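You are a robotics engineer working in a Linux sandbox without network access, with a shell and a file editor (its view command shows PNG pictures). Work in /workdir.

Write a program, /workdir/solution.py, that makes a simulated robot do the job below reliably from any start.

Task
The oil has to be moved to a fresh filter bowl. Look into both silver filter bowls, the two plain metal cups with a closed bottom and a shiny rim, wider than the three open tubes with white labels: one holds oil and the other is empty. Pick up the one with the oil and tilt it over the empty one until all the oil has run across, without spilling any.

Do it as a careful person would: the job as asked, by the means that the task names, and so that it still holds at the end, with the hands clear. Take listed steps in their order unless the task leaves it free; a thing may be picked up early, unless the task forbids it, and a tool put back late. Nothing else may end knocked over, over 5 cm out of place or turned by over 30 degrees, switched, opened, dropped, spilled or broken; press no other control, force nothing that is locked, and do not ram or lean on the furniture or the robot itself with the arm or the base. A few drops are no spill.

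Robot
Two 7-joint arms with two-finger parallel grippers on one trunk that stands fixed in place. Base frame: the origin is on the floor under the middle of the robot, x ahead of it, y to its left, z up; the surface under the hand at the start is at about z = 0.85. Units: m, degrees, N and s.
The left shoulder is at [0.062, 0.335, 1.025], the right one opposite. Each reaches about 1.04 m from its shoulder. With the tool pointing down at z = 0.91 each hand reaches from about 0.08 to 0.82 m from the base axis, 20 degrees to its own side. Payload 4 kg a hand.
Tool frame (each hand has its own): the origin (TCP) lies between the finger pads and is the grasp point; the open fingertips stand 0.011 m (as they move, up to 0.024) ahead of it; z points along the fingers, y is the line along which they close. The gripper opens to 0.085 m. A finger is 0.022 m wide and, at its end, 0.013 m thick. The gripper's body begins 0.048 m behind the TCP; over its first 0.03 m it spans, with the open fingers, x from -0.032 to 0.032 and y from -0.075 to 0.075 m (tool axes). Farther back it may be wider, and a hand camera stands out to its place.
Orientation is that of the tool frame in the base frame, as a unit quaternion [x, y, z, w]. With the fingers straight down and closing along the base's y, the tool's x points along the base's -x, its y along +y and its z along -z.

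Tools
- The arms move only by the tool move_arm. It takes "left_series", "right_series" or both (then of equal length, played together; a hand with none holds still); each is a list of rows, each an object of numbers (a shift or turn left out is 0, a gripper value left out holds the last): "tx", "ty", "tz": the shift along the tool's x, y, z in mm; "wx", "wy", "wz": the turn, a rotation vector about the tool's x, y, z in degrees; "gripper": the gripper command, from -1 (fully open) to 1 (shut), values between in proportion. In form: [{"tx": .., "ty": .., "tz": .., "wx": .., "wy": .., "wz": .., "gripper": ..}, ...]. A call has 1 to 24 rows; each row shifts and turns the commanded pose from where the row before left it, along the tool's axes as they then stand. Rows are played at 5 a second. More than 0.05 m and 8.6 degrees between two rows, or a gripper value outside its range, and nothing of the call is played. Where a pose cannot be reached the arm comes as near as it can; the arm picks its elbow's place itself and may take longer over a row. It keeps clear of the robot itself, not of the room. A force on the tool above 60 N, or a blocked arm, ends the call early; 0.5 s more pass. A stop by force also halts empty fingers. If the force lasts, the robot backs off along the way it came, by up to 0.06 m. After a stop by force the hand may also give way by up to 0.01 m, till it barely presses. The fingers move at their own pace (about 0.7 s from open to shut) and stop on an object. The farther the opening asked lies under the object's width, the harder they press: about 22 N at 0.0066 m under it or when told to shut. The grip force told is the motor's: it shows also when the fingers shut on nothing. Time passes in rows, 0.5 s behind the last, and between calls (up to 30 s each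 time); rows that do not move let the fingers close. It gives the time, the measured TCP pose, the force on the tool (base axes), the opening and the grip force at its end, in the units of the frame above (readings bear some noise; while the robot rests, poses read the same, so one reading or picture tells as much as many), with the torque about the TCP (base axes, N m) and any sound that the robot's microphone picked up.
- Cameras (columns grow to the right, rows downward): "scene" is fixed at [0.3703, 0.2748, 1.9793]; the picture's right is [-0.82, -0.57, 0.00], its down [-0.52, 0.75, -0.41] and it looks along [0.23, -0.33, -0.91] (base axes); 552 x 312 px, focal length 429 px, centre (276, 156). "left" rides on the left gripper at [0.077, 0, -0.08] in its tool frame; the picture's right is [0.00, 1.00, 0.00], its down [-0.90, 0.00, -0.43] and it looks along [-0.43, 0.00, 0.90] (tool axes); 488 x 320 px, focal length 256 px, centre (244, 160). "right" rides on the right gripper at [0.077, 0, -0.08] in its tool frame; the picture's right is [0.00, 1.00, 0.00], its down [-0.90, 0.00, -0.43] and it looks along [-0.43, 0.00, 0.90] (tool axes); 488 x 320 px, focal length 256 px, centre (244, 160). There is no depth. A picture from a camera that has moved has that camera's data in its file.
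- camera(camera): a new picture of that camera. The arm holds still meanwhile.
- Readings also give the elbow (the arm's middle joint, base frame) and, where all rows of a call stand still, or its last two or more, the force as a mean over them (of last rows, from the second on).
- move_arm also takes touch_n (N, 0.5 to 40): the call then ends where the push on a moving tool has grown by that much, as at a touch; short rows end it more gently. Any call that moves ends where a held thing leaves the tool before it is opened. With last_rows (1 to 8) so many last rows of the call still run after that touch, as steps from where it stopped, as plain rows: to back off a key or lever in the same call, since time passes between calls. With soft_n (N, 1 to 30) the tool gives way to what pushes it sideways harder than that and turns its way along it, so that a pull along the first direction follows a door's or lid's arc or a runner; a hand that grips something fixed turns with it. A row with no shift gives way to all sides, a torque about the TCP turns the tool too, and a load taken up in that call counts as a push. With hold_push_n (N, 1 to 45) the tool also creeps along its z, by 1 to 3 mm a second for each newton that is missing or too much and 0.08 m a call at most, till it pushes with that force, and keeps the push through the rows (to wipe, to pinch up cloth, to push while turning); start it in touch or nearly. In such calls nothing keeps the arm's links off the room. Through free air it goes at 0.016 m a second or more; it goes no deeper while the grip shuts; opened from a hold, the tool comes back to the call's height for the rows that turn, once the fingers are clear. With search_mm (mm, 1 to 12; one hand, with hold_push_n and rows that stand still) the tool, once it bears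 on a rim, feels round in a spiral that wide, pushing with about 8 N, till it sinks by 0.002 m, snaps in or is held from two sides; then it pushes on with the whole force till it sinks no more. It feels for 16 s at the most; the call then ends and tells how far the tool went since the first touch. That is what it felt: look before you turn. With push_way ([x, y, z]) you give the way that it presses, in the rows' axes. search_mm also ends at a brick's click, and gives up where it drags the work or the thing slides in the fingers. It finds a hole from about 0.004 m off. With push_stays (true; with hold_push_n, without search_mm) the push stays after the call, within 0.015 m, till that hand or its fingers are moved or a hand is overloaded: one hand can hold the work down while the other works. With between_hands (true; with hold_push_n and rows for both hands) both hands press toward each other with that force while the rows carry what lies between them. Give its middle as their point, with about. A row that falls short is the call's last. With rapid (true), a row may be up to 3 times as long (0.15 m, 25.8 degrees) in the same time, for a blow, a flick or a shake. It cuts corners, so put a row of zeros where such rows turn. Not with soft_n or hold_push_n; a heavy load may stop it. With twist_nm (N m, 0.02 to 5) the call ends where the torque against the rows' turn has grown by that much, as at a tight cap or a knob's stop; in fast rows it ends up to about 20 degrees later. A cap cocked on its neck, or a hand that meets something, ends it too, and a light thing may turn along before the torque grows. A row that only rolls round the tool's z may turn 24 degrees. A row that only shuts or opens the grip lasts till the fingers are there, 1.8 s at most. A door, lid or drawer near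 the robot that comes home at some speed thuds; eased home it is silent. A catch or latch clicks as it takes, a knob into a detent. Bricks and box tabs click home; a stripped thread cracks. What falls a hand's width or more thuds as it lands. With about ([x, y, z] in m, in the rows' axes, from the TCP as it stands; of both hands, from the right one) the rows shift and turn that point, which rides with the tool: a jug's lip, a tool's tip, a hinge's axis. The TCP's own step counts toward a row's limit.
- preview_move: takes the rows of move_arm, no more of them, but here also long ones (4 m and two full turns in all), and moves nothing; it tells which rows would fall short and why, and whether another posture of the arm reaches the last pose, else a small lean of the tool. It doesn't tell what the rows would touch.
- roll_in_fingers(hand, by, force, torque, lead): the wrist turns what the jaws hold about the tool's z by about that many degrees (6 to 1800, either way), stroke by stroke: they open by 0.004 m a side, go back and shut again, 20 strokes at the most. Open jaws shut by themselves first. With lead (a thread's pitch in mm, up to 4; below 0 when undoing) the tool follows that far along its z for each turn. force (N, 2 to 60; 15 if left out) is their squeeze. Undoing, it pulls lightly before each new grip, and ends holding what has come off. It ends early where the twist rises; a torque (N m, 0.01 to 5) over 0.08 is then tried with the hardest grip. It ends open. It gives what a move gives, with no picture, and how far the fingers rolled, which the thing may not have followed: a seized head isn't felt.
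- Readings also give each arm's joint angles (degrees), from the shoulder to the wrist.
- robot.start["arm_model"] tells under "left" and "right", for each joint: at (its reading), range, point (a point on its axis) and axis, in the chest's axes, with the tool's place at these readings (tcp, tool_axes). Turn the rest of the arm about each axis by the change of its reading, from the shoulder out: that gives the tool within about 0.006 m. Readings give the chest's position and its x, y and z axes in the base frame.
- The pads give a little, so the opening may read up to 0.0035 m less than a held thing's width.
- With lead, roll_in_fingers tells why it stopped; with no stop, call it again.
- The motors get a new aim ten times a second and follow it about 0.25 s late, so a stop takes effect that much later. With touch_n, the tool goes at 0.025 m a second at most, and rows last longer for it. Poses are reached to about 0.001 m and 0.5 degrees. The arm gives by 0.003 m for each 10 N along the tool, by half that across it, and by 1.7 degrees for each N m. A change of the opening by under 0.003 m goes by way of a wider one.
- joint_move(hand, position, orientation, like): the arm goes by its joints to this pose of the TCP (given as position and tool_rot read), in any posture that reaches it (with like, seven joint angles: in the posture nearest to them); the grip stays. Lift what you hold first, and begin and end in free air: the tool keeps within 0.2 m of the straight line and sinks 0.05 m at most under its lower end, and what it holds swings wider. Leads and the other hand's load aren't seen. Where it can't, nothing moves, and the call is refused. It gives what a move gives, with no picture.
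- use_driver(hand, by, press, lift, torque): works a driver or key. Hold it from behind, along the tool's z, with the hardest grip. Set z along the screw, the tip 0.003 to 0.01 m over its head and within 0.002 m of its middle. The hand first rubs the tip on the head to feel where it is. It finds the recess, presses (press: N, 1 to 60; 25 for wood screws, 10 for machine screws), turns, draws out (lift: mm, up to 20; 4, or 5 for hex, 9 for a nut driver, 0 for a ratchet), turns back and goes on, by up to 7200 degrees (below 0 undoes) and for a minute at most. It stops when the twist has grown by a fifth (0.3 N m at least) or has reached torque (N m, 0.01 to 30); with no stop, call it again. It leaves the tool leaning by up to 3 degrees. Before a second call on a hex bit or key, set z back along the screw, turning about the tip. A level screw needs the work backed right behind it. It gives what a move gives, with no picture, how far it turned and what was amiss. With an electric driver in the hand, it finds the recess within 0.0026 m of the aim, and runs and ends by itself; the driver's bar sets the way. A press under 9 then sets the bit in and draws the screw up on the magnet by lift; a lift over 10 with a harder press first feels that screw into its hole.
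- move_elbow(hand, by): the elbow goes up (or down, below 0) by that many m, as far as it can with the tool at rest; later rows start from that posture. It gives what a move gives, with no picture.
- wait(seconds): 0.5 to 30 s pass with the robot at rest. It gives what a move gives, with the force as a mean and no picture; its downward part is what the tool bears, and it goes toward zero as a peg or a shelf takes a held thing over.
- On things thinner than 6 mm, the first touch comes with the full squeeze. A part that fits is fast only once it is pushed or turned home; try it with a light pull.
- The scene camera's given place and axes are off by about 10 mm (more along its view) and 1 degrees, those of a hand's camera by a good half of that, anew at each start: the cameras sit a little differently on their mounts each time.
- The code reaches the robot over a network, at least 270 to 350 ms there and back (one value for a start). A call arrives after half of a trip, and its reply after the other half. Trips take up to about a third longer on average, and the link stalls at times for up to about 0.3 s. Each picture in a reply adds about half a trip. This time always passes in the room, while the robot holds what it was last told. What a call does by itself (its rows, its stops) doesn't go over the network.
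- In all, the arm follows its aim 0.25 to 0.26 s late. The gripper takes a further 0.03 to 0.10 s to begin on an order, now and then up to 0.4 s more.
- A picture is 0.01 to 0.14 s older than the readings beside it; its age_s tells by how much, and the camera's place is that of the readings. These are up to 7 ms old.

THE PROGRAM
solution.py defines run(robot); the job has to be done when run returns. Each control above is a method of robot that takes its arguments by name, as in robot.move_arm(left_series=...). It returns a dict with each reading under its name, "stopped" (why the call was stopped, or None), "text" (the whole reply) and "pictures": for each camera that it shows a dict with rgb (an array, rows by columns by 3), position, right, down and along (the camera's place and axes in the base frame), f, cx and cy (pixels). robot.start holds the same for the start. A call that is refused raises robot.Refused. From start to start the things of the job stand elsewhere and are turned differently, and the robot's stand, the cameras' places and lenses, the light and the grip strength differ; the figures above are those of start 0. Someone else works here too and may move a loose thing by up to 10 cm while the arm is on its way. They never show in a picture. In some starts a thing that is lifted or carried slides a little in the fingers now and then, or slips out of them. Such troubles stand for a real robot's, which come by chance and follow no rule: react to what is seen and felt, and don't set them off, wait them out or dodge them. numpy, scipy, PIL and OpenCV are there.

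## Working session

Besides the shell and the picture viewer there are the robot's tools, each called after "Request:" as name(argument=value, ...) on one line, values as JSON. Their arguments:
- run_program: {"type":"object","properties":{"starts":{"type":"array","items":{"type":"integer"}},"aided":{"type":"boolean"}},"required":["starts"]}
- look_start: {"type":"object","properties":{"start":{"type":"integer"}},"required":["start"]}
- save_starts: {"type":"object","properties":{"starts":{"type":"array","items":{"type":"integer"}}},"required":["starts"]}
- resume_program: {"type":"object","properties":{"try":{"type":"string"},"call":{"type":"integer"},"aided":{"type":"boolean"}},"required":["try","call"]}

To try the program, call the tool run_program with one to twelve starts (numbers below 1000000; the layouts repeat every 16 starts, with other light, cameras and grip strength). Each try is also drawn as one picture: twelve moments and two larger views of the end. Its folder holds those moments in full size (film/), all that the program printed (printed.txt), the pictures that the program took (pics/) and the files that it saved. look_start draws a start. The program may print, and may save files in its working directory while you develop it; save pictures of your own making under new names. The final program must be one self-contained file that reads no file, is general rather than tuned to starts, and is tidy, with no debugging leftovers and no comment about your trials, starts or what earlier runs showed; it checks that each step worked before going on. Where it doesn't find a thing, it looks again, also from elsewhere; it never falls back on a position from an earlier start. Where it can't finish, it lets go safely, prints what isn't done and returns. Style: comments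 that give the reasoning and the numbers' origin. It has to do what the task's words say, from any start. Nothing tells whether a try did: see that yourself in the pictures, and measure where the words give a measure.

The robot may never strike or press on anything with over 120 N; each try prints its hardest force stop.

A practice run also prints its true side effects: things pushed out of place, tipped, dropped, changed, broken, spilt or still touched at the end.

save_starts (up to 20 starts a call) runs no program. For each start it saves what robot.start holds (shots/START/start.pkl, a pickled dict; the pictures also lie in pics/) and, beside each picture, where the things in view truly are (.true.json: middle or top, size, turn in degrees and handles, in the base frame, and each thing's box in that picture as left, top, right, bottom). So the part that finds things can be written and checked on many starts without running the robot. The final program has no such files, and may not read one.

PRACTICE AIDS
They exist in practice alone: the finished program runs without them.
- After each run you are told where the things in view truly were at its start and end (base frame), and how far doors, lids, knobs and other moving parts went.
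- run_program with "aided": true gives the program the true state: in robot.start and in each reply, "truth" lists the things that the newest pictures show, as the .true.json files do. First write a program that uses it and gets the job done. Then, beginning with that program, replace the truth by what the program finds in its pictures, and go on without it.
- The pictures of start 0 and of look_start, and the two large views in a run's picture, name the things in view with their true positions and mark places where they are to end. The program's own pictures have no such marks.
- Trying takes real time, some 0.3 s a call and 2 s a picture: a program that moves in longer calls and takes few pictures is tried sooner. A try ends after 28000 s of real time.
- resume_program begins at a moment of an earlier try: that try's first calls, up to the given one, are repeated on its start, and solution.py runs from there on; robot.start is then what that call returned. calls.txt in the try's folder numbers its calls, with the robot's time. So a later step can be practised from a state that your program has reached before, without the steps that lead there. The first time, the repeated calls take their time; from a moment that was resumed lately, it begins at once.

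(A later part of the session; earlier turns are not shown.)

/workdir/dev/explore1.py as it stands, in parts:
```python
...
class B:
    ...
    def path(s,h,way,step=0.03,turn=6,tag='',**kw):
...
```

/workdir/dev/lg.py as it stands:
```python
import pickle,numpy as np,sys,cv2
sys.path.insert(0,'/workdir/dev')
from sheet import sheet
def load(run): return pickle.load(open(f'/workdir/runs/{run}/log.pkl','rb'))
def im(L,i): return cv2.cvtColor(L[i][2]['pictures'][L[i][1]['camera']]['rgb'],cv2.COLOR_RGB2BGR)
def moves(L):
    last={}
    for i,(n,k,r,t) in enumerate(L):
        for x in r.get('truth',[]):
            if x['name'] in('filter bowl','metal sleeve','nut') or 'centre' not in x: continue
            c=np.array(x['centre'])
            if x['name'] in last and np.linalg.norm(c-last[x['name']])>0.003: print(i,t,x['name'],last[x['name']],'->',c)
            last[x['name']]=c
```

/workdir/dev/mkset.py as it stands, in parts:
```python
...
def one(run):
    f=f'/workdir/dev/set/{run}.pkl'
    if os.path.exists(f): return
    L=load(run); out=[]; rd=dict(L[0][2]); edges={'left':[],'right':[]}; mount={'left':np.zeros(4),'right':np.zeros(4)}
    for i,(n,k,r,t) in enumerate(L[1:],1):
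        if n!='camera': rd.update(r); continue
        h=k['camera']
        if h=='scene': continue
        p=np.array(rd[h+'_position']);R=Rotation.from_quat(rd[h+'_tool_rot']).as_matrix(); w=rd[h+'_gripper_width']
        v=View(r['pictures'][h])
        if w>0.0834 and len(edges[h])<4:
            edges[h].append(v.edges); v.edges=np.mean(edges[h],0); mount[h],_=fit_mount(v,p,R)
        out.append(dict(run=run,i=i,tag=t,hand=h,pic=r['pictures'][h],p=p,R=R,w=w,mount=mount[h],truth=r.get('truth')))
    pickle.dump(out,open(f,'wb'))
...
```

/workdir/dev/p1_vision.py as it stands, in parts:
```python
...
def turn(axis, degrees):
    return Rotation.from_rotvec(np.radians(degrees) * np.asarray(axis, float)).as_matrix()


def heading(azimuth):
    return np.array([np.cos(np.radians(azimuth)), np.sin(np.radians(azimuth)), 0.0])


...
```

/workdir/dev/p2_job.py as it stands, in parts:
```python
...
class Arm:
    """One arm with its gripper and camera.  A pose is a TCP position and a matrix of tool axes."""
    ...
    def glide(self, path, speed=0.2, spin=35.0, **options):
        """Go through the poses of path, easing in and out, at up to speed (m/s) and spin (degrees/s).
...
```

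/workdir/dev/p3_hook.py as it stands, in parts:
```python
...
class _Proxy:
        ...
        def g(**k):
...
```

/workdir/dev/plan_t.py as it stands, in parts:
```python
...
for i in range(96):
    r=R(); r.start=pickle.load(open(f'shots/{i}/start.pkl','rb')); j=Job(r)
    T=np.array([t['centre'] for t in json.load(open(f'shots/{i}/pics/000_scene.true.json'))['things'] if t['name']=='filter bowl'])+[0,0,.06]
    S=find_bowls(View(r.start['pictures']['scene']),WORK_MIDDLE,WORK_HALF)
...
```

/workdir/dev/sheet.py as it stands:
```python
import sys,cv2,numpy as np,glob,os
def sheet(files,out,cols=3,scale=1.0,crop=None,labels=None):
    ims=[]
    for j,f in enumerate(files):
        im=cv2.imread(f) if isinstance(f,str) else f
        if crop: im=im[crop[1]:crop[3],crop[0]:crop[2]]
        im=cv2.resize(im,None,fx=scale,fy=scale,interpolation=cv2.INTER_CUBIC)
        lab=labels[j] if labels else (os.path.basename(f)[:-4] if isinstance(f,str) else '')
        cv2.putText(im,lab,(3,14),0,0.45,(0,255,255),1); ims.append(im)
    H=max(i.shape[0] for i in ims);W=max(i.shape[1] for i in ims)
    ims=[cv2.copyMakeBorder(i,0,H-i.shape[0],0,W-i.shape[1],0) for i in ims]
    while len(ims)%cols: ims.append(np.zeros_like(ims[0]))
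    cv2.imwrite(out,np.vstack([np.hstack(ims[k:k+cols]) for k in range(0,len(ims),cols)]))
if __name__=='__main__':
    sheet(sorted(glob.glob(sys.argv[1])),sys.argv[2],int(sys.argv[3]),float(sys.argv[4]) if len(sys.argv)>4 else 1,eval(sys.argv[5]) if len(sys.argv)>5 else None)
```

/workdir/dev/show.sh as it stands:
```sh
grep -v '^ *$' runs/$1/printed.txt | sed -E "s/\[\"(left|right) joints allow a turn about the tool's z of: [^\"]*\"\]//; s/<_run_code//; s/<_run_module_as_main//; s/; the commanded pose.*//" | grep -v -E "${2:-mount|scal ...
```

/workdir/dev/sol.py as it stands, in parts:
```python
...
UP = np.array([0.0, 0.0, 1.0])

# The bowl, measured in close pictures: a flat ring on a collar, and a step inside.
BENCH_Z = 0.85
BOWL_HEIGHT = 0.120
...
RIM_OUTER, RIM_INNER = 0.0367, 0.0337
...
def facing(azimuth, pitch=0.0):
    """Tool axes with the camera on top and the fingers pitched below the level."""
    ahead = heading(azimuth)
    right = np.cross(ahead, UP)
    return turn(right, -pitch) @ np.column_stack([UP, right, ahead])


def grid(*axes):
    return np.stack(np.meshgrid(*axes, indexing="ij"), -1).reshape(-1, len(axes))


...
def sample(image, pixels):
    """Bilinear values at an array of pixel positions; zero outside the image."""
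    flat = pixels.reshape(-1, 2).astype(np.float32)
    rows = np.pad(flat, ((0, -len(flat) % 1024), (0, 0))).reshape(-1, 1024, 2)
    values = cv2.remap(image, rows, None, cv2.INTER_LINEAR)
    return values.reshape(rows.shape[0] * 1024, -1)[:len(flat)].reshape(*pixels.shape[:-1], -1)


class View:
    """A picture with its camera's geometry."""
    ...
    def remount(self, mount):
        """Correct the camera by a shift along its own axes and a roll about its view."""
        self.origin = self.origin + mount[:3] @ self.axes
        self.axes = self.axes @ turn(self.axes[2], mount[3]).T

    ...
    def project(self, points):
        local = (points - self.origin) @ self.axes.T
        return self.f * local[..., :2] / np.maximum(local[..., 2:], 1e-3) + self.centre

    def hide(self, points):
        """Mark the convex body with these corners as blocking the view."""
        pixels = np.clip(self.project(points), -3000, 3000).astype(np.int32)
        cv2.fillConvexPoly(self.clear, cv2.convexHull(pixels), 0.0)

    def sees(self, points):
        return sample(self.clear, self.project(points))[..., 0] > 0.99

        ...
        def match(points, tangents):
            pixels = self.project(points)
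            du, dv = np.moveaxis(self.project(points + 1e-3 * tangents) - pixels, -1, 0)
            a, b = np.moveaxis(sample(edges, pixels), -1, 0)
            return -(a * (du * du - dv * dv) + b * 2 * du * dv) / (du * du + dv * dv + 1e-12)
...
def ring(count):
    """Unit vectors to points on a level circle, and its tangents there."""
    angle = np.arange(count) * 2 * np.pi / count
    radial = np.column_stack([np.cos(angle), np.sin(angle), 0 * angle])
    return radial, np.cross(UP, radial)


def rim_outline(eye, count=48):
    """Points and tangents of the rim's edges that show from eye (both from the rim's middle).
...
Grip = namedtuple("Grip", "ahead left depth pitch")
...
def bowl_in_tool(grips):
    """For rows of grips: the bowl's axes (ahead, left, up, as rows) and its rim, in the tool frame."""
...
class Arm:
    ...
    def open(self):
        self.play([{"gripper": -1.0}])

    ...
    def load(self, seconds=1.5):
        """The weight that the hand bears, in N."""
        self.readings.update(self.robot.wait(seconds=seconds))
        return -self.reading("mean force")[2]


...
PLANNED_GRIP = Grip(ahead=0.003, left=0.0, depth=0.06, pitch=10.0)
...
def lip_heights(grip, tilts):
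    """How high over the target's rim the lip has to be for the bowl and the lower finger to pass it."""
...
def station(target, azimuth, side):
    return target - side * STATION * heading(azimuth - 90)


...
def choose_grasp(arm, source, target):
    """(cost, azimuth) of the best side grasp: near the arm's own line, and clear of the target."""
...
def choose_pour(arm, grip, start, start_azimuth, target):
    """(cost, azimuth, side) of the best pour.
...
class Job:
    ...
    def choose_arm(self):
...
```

```bash
cd /workdir; cat dev/grips.py; python3 dev/grips.py $(cd runs; ls -d 007_* 009_* 010_*) 2>&1 | cut -c1-250
```

```text
import sys,glob,os; sys.path.insert(0,'/workdir/dev')
from lg import *
from sol import *
def true_grip(r,h):
    p=np.array(r[h+'_position']);R=Rotation.from_quat(r[h+'_tool_rot']).as_matrix()
    B=[x for x in r['truth'] if x['name']=='filter bowl']
    if not B: return None
    b=min(B,key=lambda x:np.linalg.norm(np.array(x['centre'])-p))
    c=(np.array(b['centre'])-p)@R
    return c,b
if __name__=='__main__':
  for run in sys.argv[1:]:
    L=load(run); out=[]; last=None
    for i,(n,k,r,t) in enumerate(L):
        for h in ('left','right'):
            if r.get(h+'_grasp_force',0)>5 and 'truth' in r:
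                g=true_grip(r,h)
                if g is None: continue
                c,b=g
                if t.startswith('shut'): out.append(f"\n   [{i} t{r['time_s']}] {h} shut {np.round(c*1000).astype(int).tolist()} F{r[h+'_grasp_force']}"); last=c
                elif last is not None and np.linalg.norm(c-last)>0.003: out.append(f"[{i} t{r['time_s']} {t[:12]} tilt{b['tilt']}] {np.round(c*1000).astype(int).tolist()}"); last=c
    print(run,*out)
007_start1 
   [19 t52.7] left shut [-14, 0, 5] F23.8
007_start14 
   [19 t54.3] left shut [-14, 0, 5] F31.3 
   [41 t99.5] left shut [-15, 0, 4] F32.0 [44 t105.5 set_down<rec tilt0] [-29, 0, 6] 
   [63 t141.5] left shut [-15, 0, 5] F31.8 
   [85 t185.1] left shut [-15, 0, 5] F31.6 
   [107 t229.3] left shut [-14, 0, 7] F31.8 
   [129 t273.8] left shut [-15, 0, 4] F31.5 [133 t283.1 set_down<rec tilt0] [-18, -1, 5] 
   [151 t317.5] left shut [-14, 0, 6] F32.0
007_start4 
   [21 t59.7] left shut [-15, 0, 5] F22.7 
   [64 t157.0] left shut [-15, 0, 4] F22.6 [66 t160.7 pick_up tilt1] [-53, 0, 11] [72 t174.0 tilt_to<pour tilt0] [-67, 127, 15]
009_start0 
   [20 t56.3] left shut [5, 1, 2] F21.3
009_start10 
   [21 t54.7] left shut [5, 0, 1] F43.9
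009_start11 
   [20 t55.7] left shut [5, 0, 0] F34.7 [34 t81.7 tilt_to<pour tilt45] [1, 0, -1]
009_start14 
   [21 t58.5] left shut [5, 0, 2] F32.2 [29 t71.8 carry<bring_ tilt1] [-2, 0, 2] [44 t104.0 tilt_to<pour tilt66] [-11, 0, 3] [56 t144.5 tilt_to<tilt tilt0] [-14, -1, 3] [58 t149.3 carry<put_ba tilt1] [-18, 0, 4]
009_start2 
   [21 t56.3] left shut [5, 0, 3] F32.9
009_start3 
   [24 t66.6] left shut [6, 0, 2] F39.6 
   [51 t126.3] left shut [4, -1, 4] F39.5 [82 t204.2 tilt_to<tilt tilt1] [-2, 0, 3]
009_start4 
   [24 t64.0] left shut [5, 0, 0] F23.2 
   [60 t136.9] left shut [4, 0, 1] F22.7
009_start5 
   [24 t70.5] left shut [5, 0, 2] F36.9
009_start6 
   [21 t57.8] left shut [6, 0, 3] F42.6 
   [52 t123.1] left shut [6, 0, 1] F42.3 
   [80 t184.4] left shut [5, 0, 0] F42.3 
   [108 t246.3] left shut [6, 0, 0] F42.8 
   [136 t310.2] left shut [5, 0, 2] F42.4 
   [163 t375.1] left shut [5, 0, 1] F42.5 
   [194 t453.3] right shut [5, 0, 0] F42.1
009_start7 
   [21 t57.3] left shut [6, 0, 4] F24.9
009_start8 
   [21 t57.4] left shut [6, 0, 4] F21.5
009_start9 
   [20 t58.2] left shut [6, 0, 2] F40.0 
   [45 t110.1] left shut [6, 0, 2] F40.7 [80 t194.7 carry<put_ba tilt2] [3, 0, 1]
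010_start12 
   [21 t58.3] left shut [1, 0, 4] F36.5 [23 t62.1 pick_up tilt0] [-34, 1, 16] 
   [47 t107.1] left shut [0, 0, 3] F37.0 [84 t190.7 carry<carry_ tilt1] [-3, -1, 3]
010_start13 
   [21 t57.9] left shut [1, 0, 3] F31.1 [50 t127.3 tilt_to<tilt tilt0] [-3, 0, 2]
010_start15 
   [20 t55.6] left shut [0, 0, 3] F44.7 [37 t82.9 carry<carry_ tilt0] [-3, 0, 4] [62 t146.3 carry<carry_ tilt0] [-47, 0, 12] [64 t151.3 carry<carry_ tilt89] [-110, -135, 51]
010_start17 
   [22 t59.6] left shut [-1, 0, 2] F31.9
010_start19 
   [22 t62.5] left shut [1, 0, 2] F30.8 
   [78 t176.8] left shut [1, 0, 4] F31.0
010_start20 
   [24 t66.0] left shut [0, 0, 4] F39.9
010_start21 
   [21 t59.1] left shut [0, 0, 5] F29.6 [26 t67.4 carry<carry_ tilt2] [-4, 1, 5] [49 t126.8 tilt_to<tilt tilt45] [-10, 0, 4]
010_start22 
   [24 t65.5] left shut [2, 0, 4] F22.7
010_start23 
   [21 t56.8] left shut [1, 0, 5] F32.7 [23 t59.8 pick_up tilt0] [-25, -1, 8] [26 t65.2 carry<carry_ tilt6] [-68, 31, 30] 
   [45 t101.3] left shut [1, 0, 3] F32.7 [68 t147.4 tilt_to<pour tilt102] [1, -1, 0] [73 t164.2 tilt_to<tilt tilt45] [8, 0, -4]
010_start28 
   [21 t56.4] left shut [0, 0, 1] F35.6
010_start29 
   [22 t62.1] left shut [0, 0, 3] F24.5
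010_start6 
   [21 t59.1] left shut [0, 0, 2] F42.2
```

```bash
cd /workdir; bash dev/show.sh 010_start19 'mount|scale|cam right' | sed -n 44,100p | cut -c1-200
```

```text
     grip [ 4.5  0.4 60.7] 10.9 0.49
[24] 65.7 pick_up left [0.8057, -0.0375, 0.9547] q[34, 56, 13, 90, 3, -45, -13] F[-0.1, -0.6, -4.7] w0.0706   
[25] cam left look<measure_grip<check_grip truth [([0.808, -0.038, 0.955], 0), ([0.478, -0.223, 0.91], 0)]
     grip [ 2.9  1.6 59.8] 10.7 0.49
     rim err [1.7 1.9 0. ] 0.51 slack 0.006
     rim other [ 0.627 -0.296  0.97 ] 0.16
     rim other [ 0.557 -0.374  0.97 ] 0.15
     rim other [ 0.632 -0.368  0.97 ] 0.1
[27] 70.5 carry<carry_stage<bring_to_target left [0.7312, -0.075, 0.9544] q[34, 52, 11, 100, 14, -53, -15] F[0.0, 0.4, -5.2] w0.0706   
[28] cam left look<measure_grip<check_grip truth [([0.733, -0.077, 0.955], 0), ([0.478, -0.223, 0.91], 0)]
     grip [ 2.5  1.  60.5] 10.5 0.53
     rim err [1.8 1.9 0. ] 0.5 slack 0.006
     rim other [ 0.627 -0.297  0.97 ] 0.16
     rim other [ 0.639 -0.372  0.97 ] 0.09
     rim other [ 0.557 -0.375  0.97 ] 0.14
[30] 75.4 carry<carry_stage<bring_to_target left [0.6561, -0.1127, 0.9563] q[34, 50, 8, 107, 23, -60, -15] F[0.0, 0.4, -3.4] w0.0706   
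[31] cam left look<measure_grip<check_grip truth [([0.658, -0.115, 0.957], 0), ([0.478, -0.223, 0.91], 0)]
     grip [ 2.7  1.8 60.8] 10.6 0.53
     rim err [1.6 1.8 0. ] 0.51 slack 0.006
     rim err [-14.3  10.3 -47. ] 0.22 slack 0.006
     rim other [ 0.639 -0.372  0.97 ] 0.09
     rim other [ 0.531 -0.14   0.97 ] 0.13
[33] 79.6 carry<carry_stage<bring_to_target left [0.6216, -0.1351, 0.9544] q[35, 49, 7, 108, 27, -62, -15] F[0.3, -0.2, -3.9] w0.0706   
[34] cam left look<measure_grip<check_grip truth [([0.623, -0.137, 0.955], 0), ([0.478, -0.223, 0.91], 0)]
     grip [ 3.3  2.8 60.2] 11.0 0.53
     rim err [1.8 1.9 0. ] 0.51 slack 0.006
     rim other [ 0.602 -0.144  0.97 ] 0.22
[36] 83.7 carry<carry_stage<bring_to_target left [0.6005, -0.1444, 0.9549] q[36, 48, 6, 110, 28, -61, -14] F[-0.7, 0.9, -3.4] w0.0706   
[37] cam left look<measure_grip<check_grip truth [([0.602, -0.146, 0.955], 1), ([0.478, -0.223, 0.91], 0)]
     grip [ 3.3  2.5 60. ] 10.8 0.52
     rim err [1.7 2.  0. ] 0.5 slack 0.006
     rim other [ 0.642 -0.132  0.97 ] 0.46
     rim other [ 0.581 -0.081  0.97 ] 0.21
     rim other [ 0.502 -0.132  0.97 ] 0.2
[39] 88.0 carry<carry_stage<bring_to_target left [0.583, -0.155, 0.9555] q[36, 48, 5, 110, 31, -61, -15] F[-0.1, 0.4, -4.1] w0.0706   
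[40] cam left look<measure_grip<check_grip truth [([0.584, -0.157, 0.956], 1), ([0.478, -0.223, 0.91], 0)]
     grip [ 4.   2.  59.9] 11.1 0.53
     rim other [ 0.623 -0.145  0.97 ] 0.48
     rim err [1.9 2.2 0. ] 0.51 slack 0.006
     rim other [ 0.566 -0.087  0.97 ] 0.21
[42] 94.9 tilt_to<pour left [0.5395, -0.181, 1.0271] q[59, 40, 21, 117, 11, -60, 28] F[0.0, -0.3, -4.6] w0.0706   
[43] 96.4 raise_elbow<pour left [0.5396, -0.1809, 1.0271] q[52, 39, 12, 117, 10, -59, 34] F[-0.4, 0.2, -3.9] w0.0706   ['left hand out of reach, approached as far as the arm can: row 1']
[44] 98.7 load<pour left [0.5395, -0.181, 1.0269] q[52, 39, 12, 117, 10, -59, 34] F[-0.4, 0.1, -4.0] w0.0706 [-0.1, -0.01, -4.25]  
[45] cam left look<measure_grip<check_grip truth [([0.541, -0.183, 1.027], 45), ([0.478, -0.223, 0.91], 0)]
     grip [ 2.2  1.  60.9] 10.8 0.51
     rim err [1.5 0.3 0. ] 0.0 slack 0.012
[46] 104.0 tilt_back<check_aim<pour left [0.5838, -0.1541, 1.0601] q[27, 35, -7, 108, 36, -46, -17] F[0.3, 0.2, -4.4] w0.0706   
     rim err [1.8 2.3 0. ] 0.49 slack 0.006
     rim other [ 0.61  -0.146  0.97 ] 0.27
     rim other [ 0.592 -0.071  0.97 ] 0.15
looking again: the bowl to be filled is not under the lip
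[48] cam left look<measure_grip<put_down truth [([0.585, -0.157, 1.06], 0), ([0.478, -0.223, 0.91], 0)]
     grip [ 3.9  2.1 59.6] 11.0 0.53
[49] 110.9 carry<carry_stage<put_down left [0.6714, -0.1084, 0.9554] q[18, 52, -7, 98, 45, -53, -17] F[-0.8, -0.3, -4.6] w0.0706   
[50] cam left look<measure_grip<put_down truth [([0.673, -0.11, 0.956], 1), ([0.478, -0.223, 0.91], 0)]
     grip [ 3.   2.3 60.1] 10.8 0.54
[51] 116.9 lower<put_down<recover left [0.6727, -0.1102, 0.9094] q[18, 58, -6, 98, 43, -56, -13] F[-0.4, -0.1, -2.5] w0.0706  stopped in row 20 (left hand): the force on the tool changed by as much as
```

```bash
cd /workdir; cat > /tmp/edge.py <<'EOF'
import sys,pickle,json; sys.path.insert(0,'dev')
from sol import *
from sheet import sheet
class R: pass
ims=[]
for i in range(16):
    r=R(); r.start=pickle.load(open(f'shots/{i}/start.pkl','rb')); j=Job(r)
    T=np.array([t['centre'] for t in json.load(open(f'shots/{i}/pics/000_scene.true.json'))['things'] if t['name']=='filter bowl'])+[0,0,.06]
    j.source,j.target=T; a=j.choose_arm(); g=choose_grasp(a,*T); p=choose_pour(a,PLANNED_GRIP,T[0],g[1],T[1])
    v=View(r.start['pictures']['scene'])
    xs=np.arange(1.15,0.25,-0.003); ys=np.arange(0.5,-0.55,-0.003)
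    P=grid(xs,ys,[BENCH_Z]).reshape(len(xs),-1,3)
    im=sample(v.rgb,v.project(P))[...,::-1].copy()
    st=station(T[1],*p[1:])
    px=lambda q:(int((0.5-q[1])/0.003),int((1.15-q[0])/0.003))
    for q,c in((T[0],(0,255,255)),(T[1],(0,255,0)),(st,(0,0,255))): cv2.circle(im,px(q),12,c,1)
    cv2.line(im,px(T[0]),px(st),(0,0,255),1); cv2.putText(im,str(i),(5,20),0,0.7,(255,255,255),2)
    ims.append(im)
cv2.imwrite('/tmp/edge.png',np.vstack([np.hstack(ims[k:k+4]) for k in range(0,16,4)]))
for t,h in zip(range(0,126,5),lip_heights(PLANNED_GRIP,range(0,126,5))): print(t,round(h,3),'foot',round(h+BOWL_HEIGHT-BOWL_HEIGHT*np.cos(np.radians(t)),3),end='; ')
EOF
OMP_NUM_THREADS=1 python3 /tmp/edge.py
```

```text
0 0.045 foot 0.045; 5 0.045 foot 0.045; 10 0.043 foot 0.045; 15 0.044 foot 0.048; 20 0.054 foot 0.061; 25 0.062 foot 0.073; 30 0.068 foot 0.084; 35 0.071 foot 0.093; 40 0.074 foot 0.102; 45 0.075 foot 0.11; 50 0.069 foot 0.112; 55 0.063 foot 0.114; 60 0.059 foot 0.119; 65 0.055 foot 0.125; 70 0.049 foot 0.128; 75 0.039 foot 0.128; 80 0.029 foot 0.128; 85 0.028 foot 0.138; 90 0.028 foot 0.148; 95 0.028 foot 0.158; 100 0.028 foot 0.169; 105 0.028 foot 0.179; 110 0.028 foot 0.189; 115 0.028 foot 0.199; 120 0.028 foot 0.208; 125 0.028 foot 0.217; 
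```

View /tmp/edge.png

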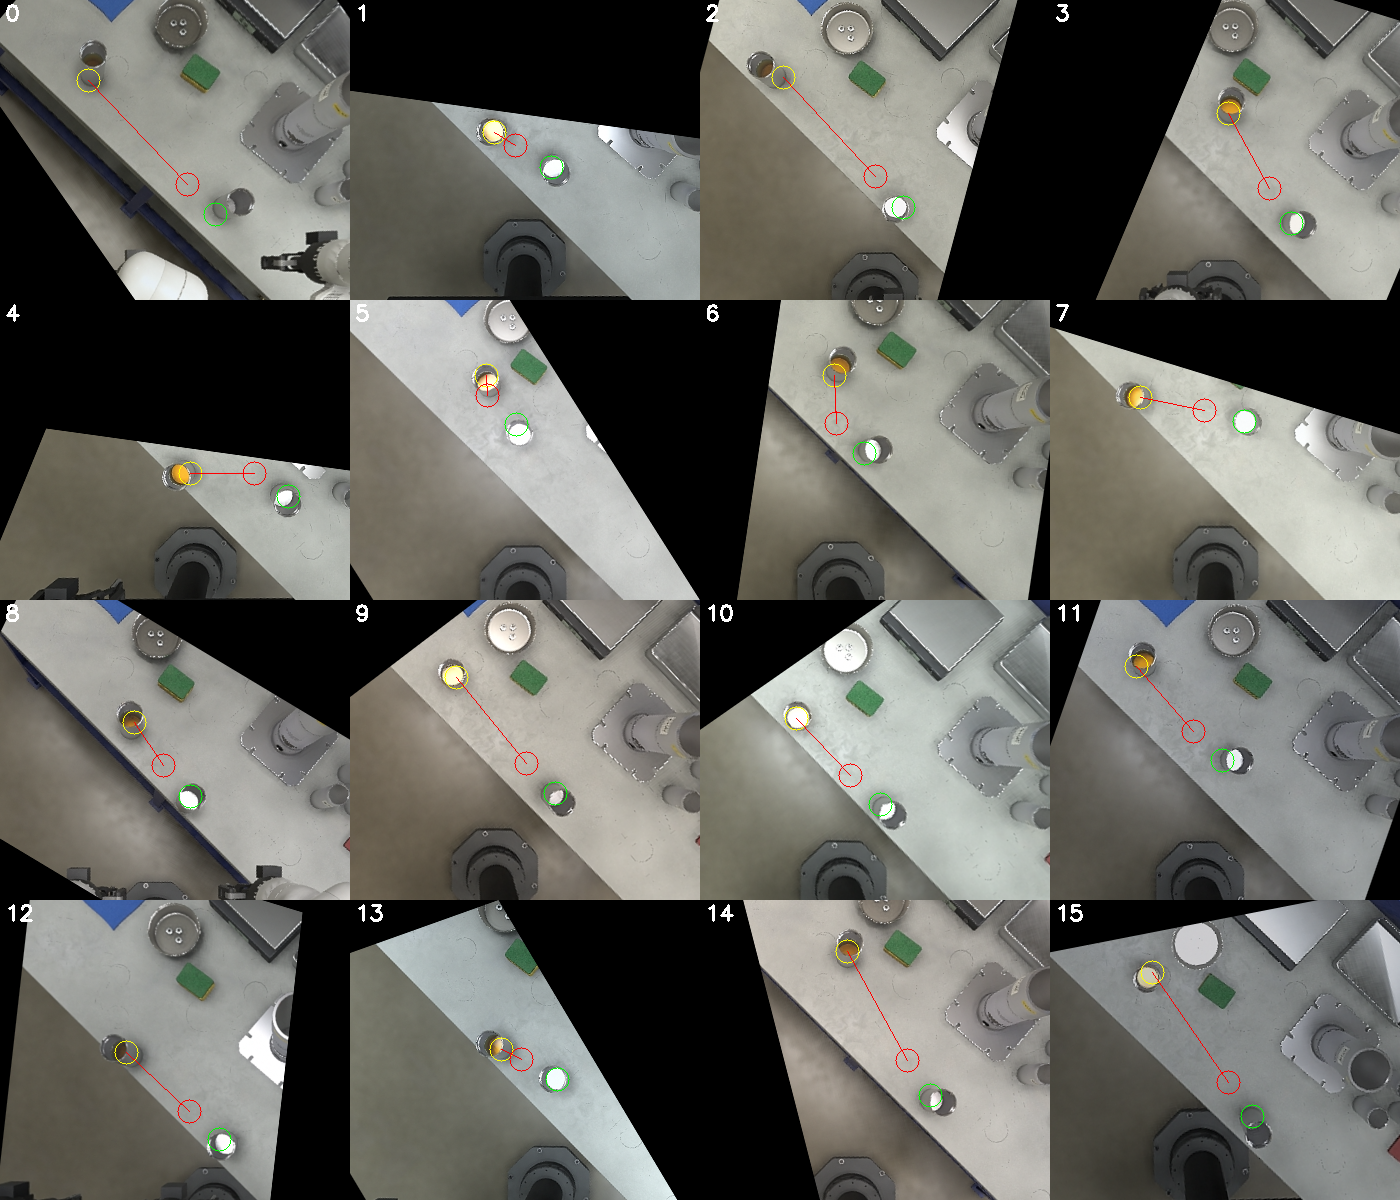

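```bash
cd /workdir; cat dev/mkset.py; cat > /tmp/aim.py <<'EOF'
import sys,glob,os,re; sys.path.insert(0,'/workdir/dev')
from lg import *
from sol import *
import sol
def replay(run):
    L=load(run); txt=open(f'/workdir/runs/{run}/printed.txt').read().split('\n')
    cur=None; mount={}; out=[]
    for n,l in enumerate(txt):
        m=re.match(r'\[(\d+)\] cam (\w+)',l)
        if m: cur=int(m[1]); cam=m[2]
        m=re.match(r'\s+mount \[(.*)\] (\S+)',l)
        if m: mount[cam]=np.append(np.array(m[1].split(),float)/1000,float(m[2]))
        m=re.match(r'\s+grip \[(.*)\] (\S+)',l)
        if m: grip=Grip(*np.array(m[1].split(),float)/1000,float(m[2]))
        if 'slack 0.012' in l: out.append((cur,cam,mount[cam].copy(),grip,l))
    return L,out
def view_at(L,i,cam,mount,grip):
    rd={}
    for n,k,r,t in L[:i+1]: rd.update(r)
    v=View(L[i][2]['pictures'][cam]); v.remount(mount)
    p=np.array(rd[cam+'_position']); R=Rotation.from_quat(rd[cam+'_tool_rot']).as_matrix(); half=rd[cam+'_gripper_width']/2
    for side in (-1,1):
        for width,length in ((0.016,(-0.03,0.018)),(0.04,(-0.06,-0.02))):
            v.hide(p+grid([-0.014,0.014],side*np.array([half-0.001,half+width]),length)@R.T)
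    rim=p+R@bowl_in_tool(grip)[1]; A=R@facing(0.0,grip.pitch).T
    hull=np.vstack([(RIM_OUTER+0.002)*ring(24)[0]+h*UP for h in (0.001,-0.05)]); v.hide(rim+hull@A.T)
    T=[np.array(t['centre']) for t in L[i][2]['truth'] if t['name']=='filter bowl' and t['tilt']<5]
    return v,(T[0]+[0,0,.06] if T else None)
if __name__=='__main__':
  ims=[]
  for d in sorted(glob.glob('/workdir/runs/010_*')):
    run=os.path.basename(d); L,out=replay(run); s=run
    for i,cam,m,g,l in out:
        v,T=view_at(L,i,cam,m,g); pts,_=rim_outline(v.origin-T,64); sh=v.sees(T+pts)
        s+=f' | {sh.mean():.2f} {l.split("]")[1].split()[0]} {l.split("[")[1].split("]")[0]}'
        if run=='010_start19':
            im=cv2.resize(v.rgb[...,::-1],None,fx=1.3,fy=1.3)
            for q,k in zip(v.project(T+pts),sh): cv2.circle(im,tuple((q*1.3).astype(int)),1,(0,255,0) if k else (0,0,255),-1)
            ims.append(im)
    print(s)
  cv2.imwrite('/tmp/aim.png',np.vstack([np.hstack(ims[:2]),np.hstack(ims[2:4])]))
EOF
OMP_NUM_THREADS=1 python3 /tmp/aim.py
```

```text
# replay of the hand pictures with the mount fit, as the program saw them
import sys,os; sys.path.insert(0,'/workdir/dev')
from lg import *
from sol import *
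from multiprocessing import Pool
def one(run):
    f=f'/workdir/dev/set/{run}.pkl'
    if os.path.exists(f): return
    L=load(run); out=[]; rd=dict(L[0][2]); edges={'left':[],'right':[]}; mount={'left':np.zeros(4),'right':np.zeros(4)}
    for i,(n,k,r,t) in enumerate(L[1:],1):
        if n!='camera': rd.update(r); continue
        h=k['camera']
        if h=='scene': continue
        p=np.array(rd[h+'_position']);R=Rotation.from_quat(rd[h+'_tool_rot']).as_matrix(); w=rd[h+'_gripper_width']
        v=View(r['pictures'][h])
        if w>0.0834 and len(edges[h])<4:
            edges[h].append(v.edges); v.edges=np.mean(edges[h],0); mount[h],_=fit_mount(v,p,R)
        out.append(dict(run=run,i=i,tag=t,hand=h,pic=r['pictures'][h],p=p,R=R,w=w,mount=mount[h],truth=r.get('truth')))
    pickle.dump(out,open(f,'wb'))
def view_of(d):
    v=View(d['pic']); v.remount(d['mount']); half=d['w']/2
    for side in (-1, 1):
        for width, length in ((0.016, (-0.03, 0.018)), (0.04, (-0.06, -0.02))):
            v.hide(d['p'] + grid([-0.014, 0.014], side * np.array([half - 0.001, half + width]), length) @ d['R'].T)
    return v
if __name__=='__main__':
    os.makedirs('/workdir/dev/set',exist_ok=True)
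    runs=[r for r in sorted(os.listdir('/workdir/runs')) if os.path.exists(f'/workdir/runs/{r}/log.pkl') and not r.startswith('002')]
    with Pool(2) as P: P.map(one,runs)
010_start12 | 0.37 0.73 -1.1 -1.4  0.  | 0.41 0.72 -1.7 -1.   0.  | 0.47 0.63 -2.  -1.1  0. 
010_start13 | 0.38 0.68 -0.4 -1.5  0.  | 0.42 0.71 -0.8 -1.5  0.  | 0.46 0.65 -1.8 -1.2  0. 
010_start15 | 0.34 0.72 -0.5 -1.   0.  | 0.42 0.68 -0.3 -1.   0.  | 0.45 0.66 -0.5 -0.8  0. 
010_start17 | 0.30 0.72  0.7 -2.   0.  | 0.35 0.75  0.4 -1.6  0.  | 0.34 0.66 -0.4 -1.4  0. 
010_start19 | 0.22 0.0 1.5 0.3 0.  | 0.27 0.7 -1.2 -1.2  0.  | 0.34 0.74 -1.5 -0.7  0.  | 0.37 0.66 -1.7 -0.5  0. 
010_start20 | 0.31 0.74  0.5 -1.3  0.  | 0.39 0.77  0.1 -1.6  0.  | 0.43 0.71 -0.6 -2.1  0. 
010_start21 | 0.31 0.51 -0.5  0.   0.  | 0.39 0.58 -0.8 -0.6  0.  | 0.39 0.62 -1.  -0.2  0. 
010_start22 | 0.38 0.57 0.5 0.2 0.  | 0.45 0.64 -0.3 -0.1  0.  | 0.46 0.57 0.1 0.2 0. 
010_start23 | 0.38 0.66 -0.4 -1.   0.  | 0.43 0.66 -0.7 -1.4  0.  | 0.48 0.6 -0.3 -1.5  0. 
010_start28 | 0.36 0.68 -1.1 -1.7  0.  | 0.39 0.71 -1.2 -1.8  0.  | 0.45 0.7 -1.6 -1.4  0. 
010_start29 | 0.42 0.68 -0.1 -1.5  0.  | 0.48 0.67 -0.1 -1.3  0.  | 0.55 0.72 -0.5 -0.8  0. 
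010_start6 | 0.41 0.66  0.8 -0.9  0.  | 0.43 0.69  0.5 -0.5  0.  | 0.48 0.62  0.3 -0.2  0. 
```

View /tmp/aim.png

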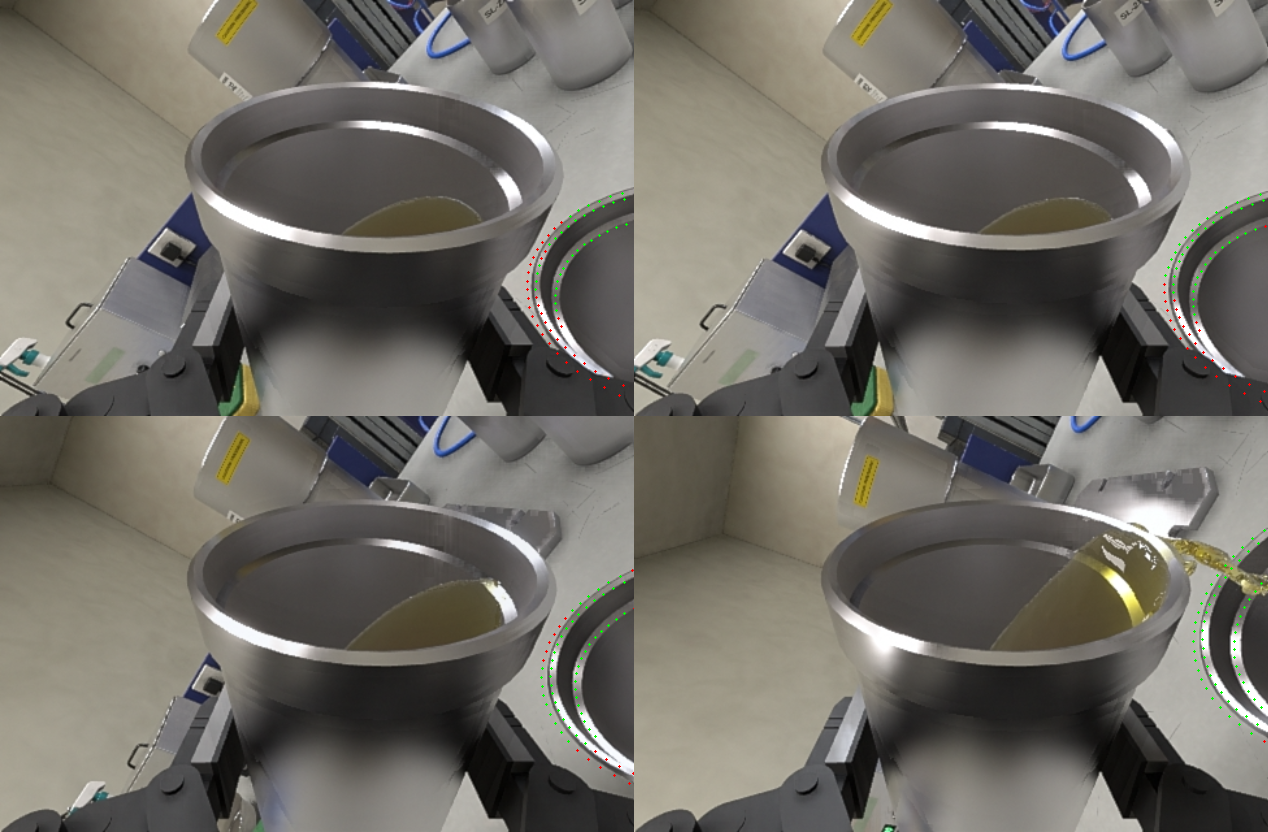

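```bash
cd /workdir; sed -n 20,28p runs/010_start28/calls.txt | cut -c1-150; cat dev/p1_vision.py dev/p2_job.py > solution.py; cat >> solution.py <<'EOF'


def run(robot):
    rd = dict(robot.start); rd.update(robot.wait(seconds=0.5))
    arm = Arm.__new__(Arm); arm.robot, arm.name, arm.readings = robot, "left", rd
    def show(tag, st): print(tag, rd["time_s"], rd["left_position"], rd["left_ft_force"], (st or "")[:90])
    way = heading(-133)
    p0, A = arm.pose
    for tn in (2.0, 1.5, 1.0):
        for sgn in (1, -1):
            p = p0 + (0.15 * way if sgn > 0 else 0)
            show(f"level {tn}", arm.glide([(p, turn(UP, -15 * (sgn > 0)) @ A)], speed=0.025, spin=15.0, touch_n=tn))
    arm.glide([(p0 - 0.037 * UP, A)], speed=0.03)
    show("low", None)
    show("sinking 1.5", arm.glide([(p0 - 0.052 * UP + 0.15 * way, A)], speed=0.025, touch_n=1.5))
    print(' ' * 3000)
EOF
```

```text
20 54.5 s move_arm
21 56.4 s move_arm
22 56.7 s camera
23 59.5 s move_arm
24 59.9 s camera
25 60.8 s camera
26 64.7 s move_arm
27 65.0 s camera
28 66.0 s camera
```

Request:
resume_program(try="010_start28", call=23, aided=true)

```text
start 28: the program ran to its end; ended at 118 s after 15 calls; force stops 0; side effects: bowl is still touched; picture: runs/011_start28/film.png
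truly, at the start (base frame, m): filter bowl middle [0.691, 0.122, 0.91], turned 135.0 degrees; filter bowl middle [0.431, -0.159, 0.91], turned 29.0 degrees
truly, at the end (base frame, m): filter bowl middle [0.653, 0.081, 0.911], turned 135.0 degrees; filter bowl middle [0.431, -0.159, 0.91], turned 29.0 degrees; sponge middle [0.902, -0.074, 0.866]; metal sleeve middle [0.534, -0.442, 0.905], turned -123.0 degrees; filter housing middle [0.721, -0.346, 0.995], turned -131.0 degrees
```

```bash
cd /workdir; grep -v '^ *$' runs/011_start28/printed.txt; tail -18 runs/011_start28/calls.txt
```

```text
level 2.0 68.0 [0.5856, 0.0138, 0.9542] [0.1, -0.2, -3.1] 
level 2.0 76.6 [0.6892, 0.1223, 0.9528] [-0.4, -0.6, -3.1] 
level 1.5 85.4 [0.5862, 0.014, 0.9527] [0.1, 0.0, -4.2] 
level 1.5 93.9 [0.6885, 0.1225, 0.9531] [-0.3, 0.6, -4.0] 
level 1.0 102.4 [0.5856, 0.0126, 0.9537] [0.1, -0.5, -4.4] 
level 1.0 111.2 [0.6891, 0.1226, 0.9516] [0.0, -0.7, -2.5] 
low 113.7 [0.6885, 0.122, 0.9144] [0.1, -0.2, -4.3] 
sinking 1.5 117.5 [0.6512, 0.0821, 0.9108] [0.4, 0.1, -4.4] stopped in row 15 (left hand): the force on the tool changed by as much as was asked; the 
21 55.1 s move_arm
22 55.4 s camera
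23 58.2 s move_arm
24 59.5 s wait
25 63.8 s move_arm
26 68.0 s move_arm
27 72.2 s move_arm
28 76.6 s move_arm
29 81.0 s move_arm
30 85.4 s move_arm
31 89.7 s move_arm
32 93.9 s move_arm
33 98.2 s move_arm
34 102.4 s move_arm
35 106.8 s move_arm
36 111.2 s move_arm
37 113.7 s move_arm
38 117.5 s move_arm
```

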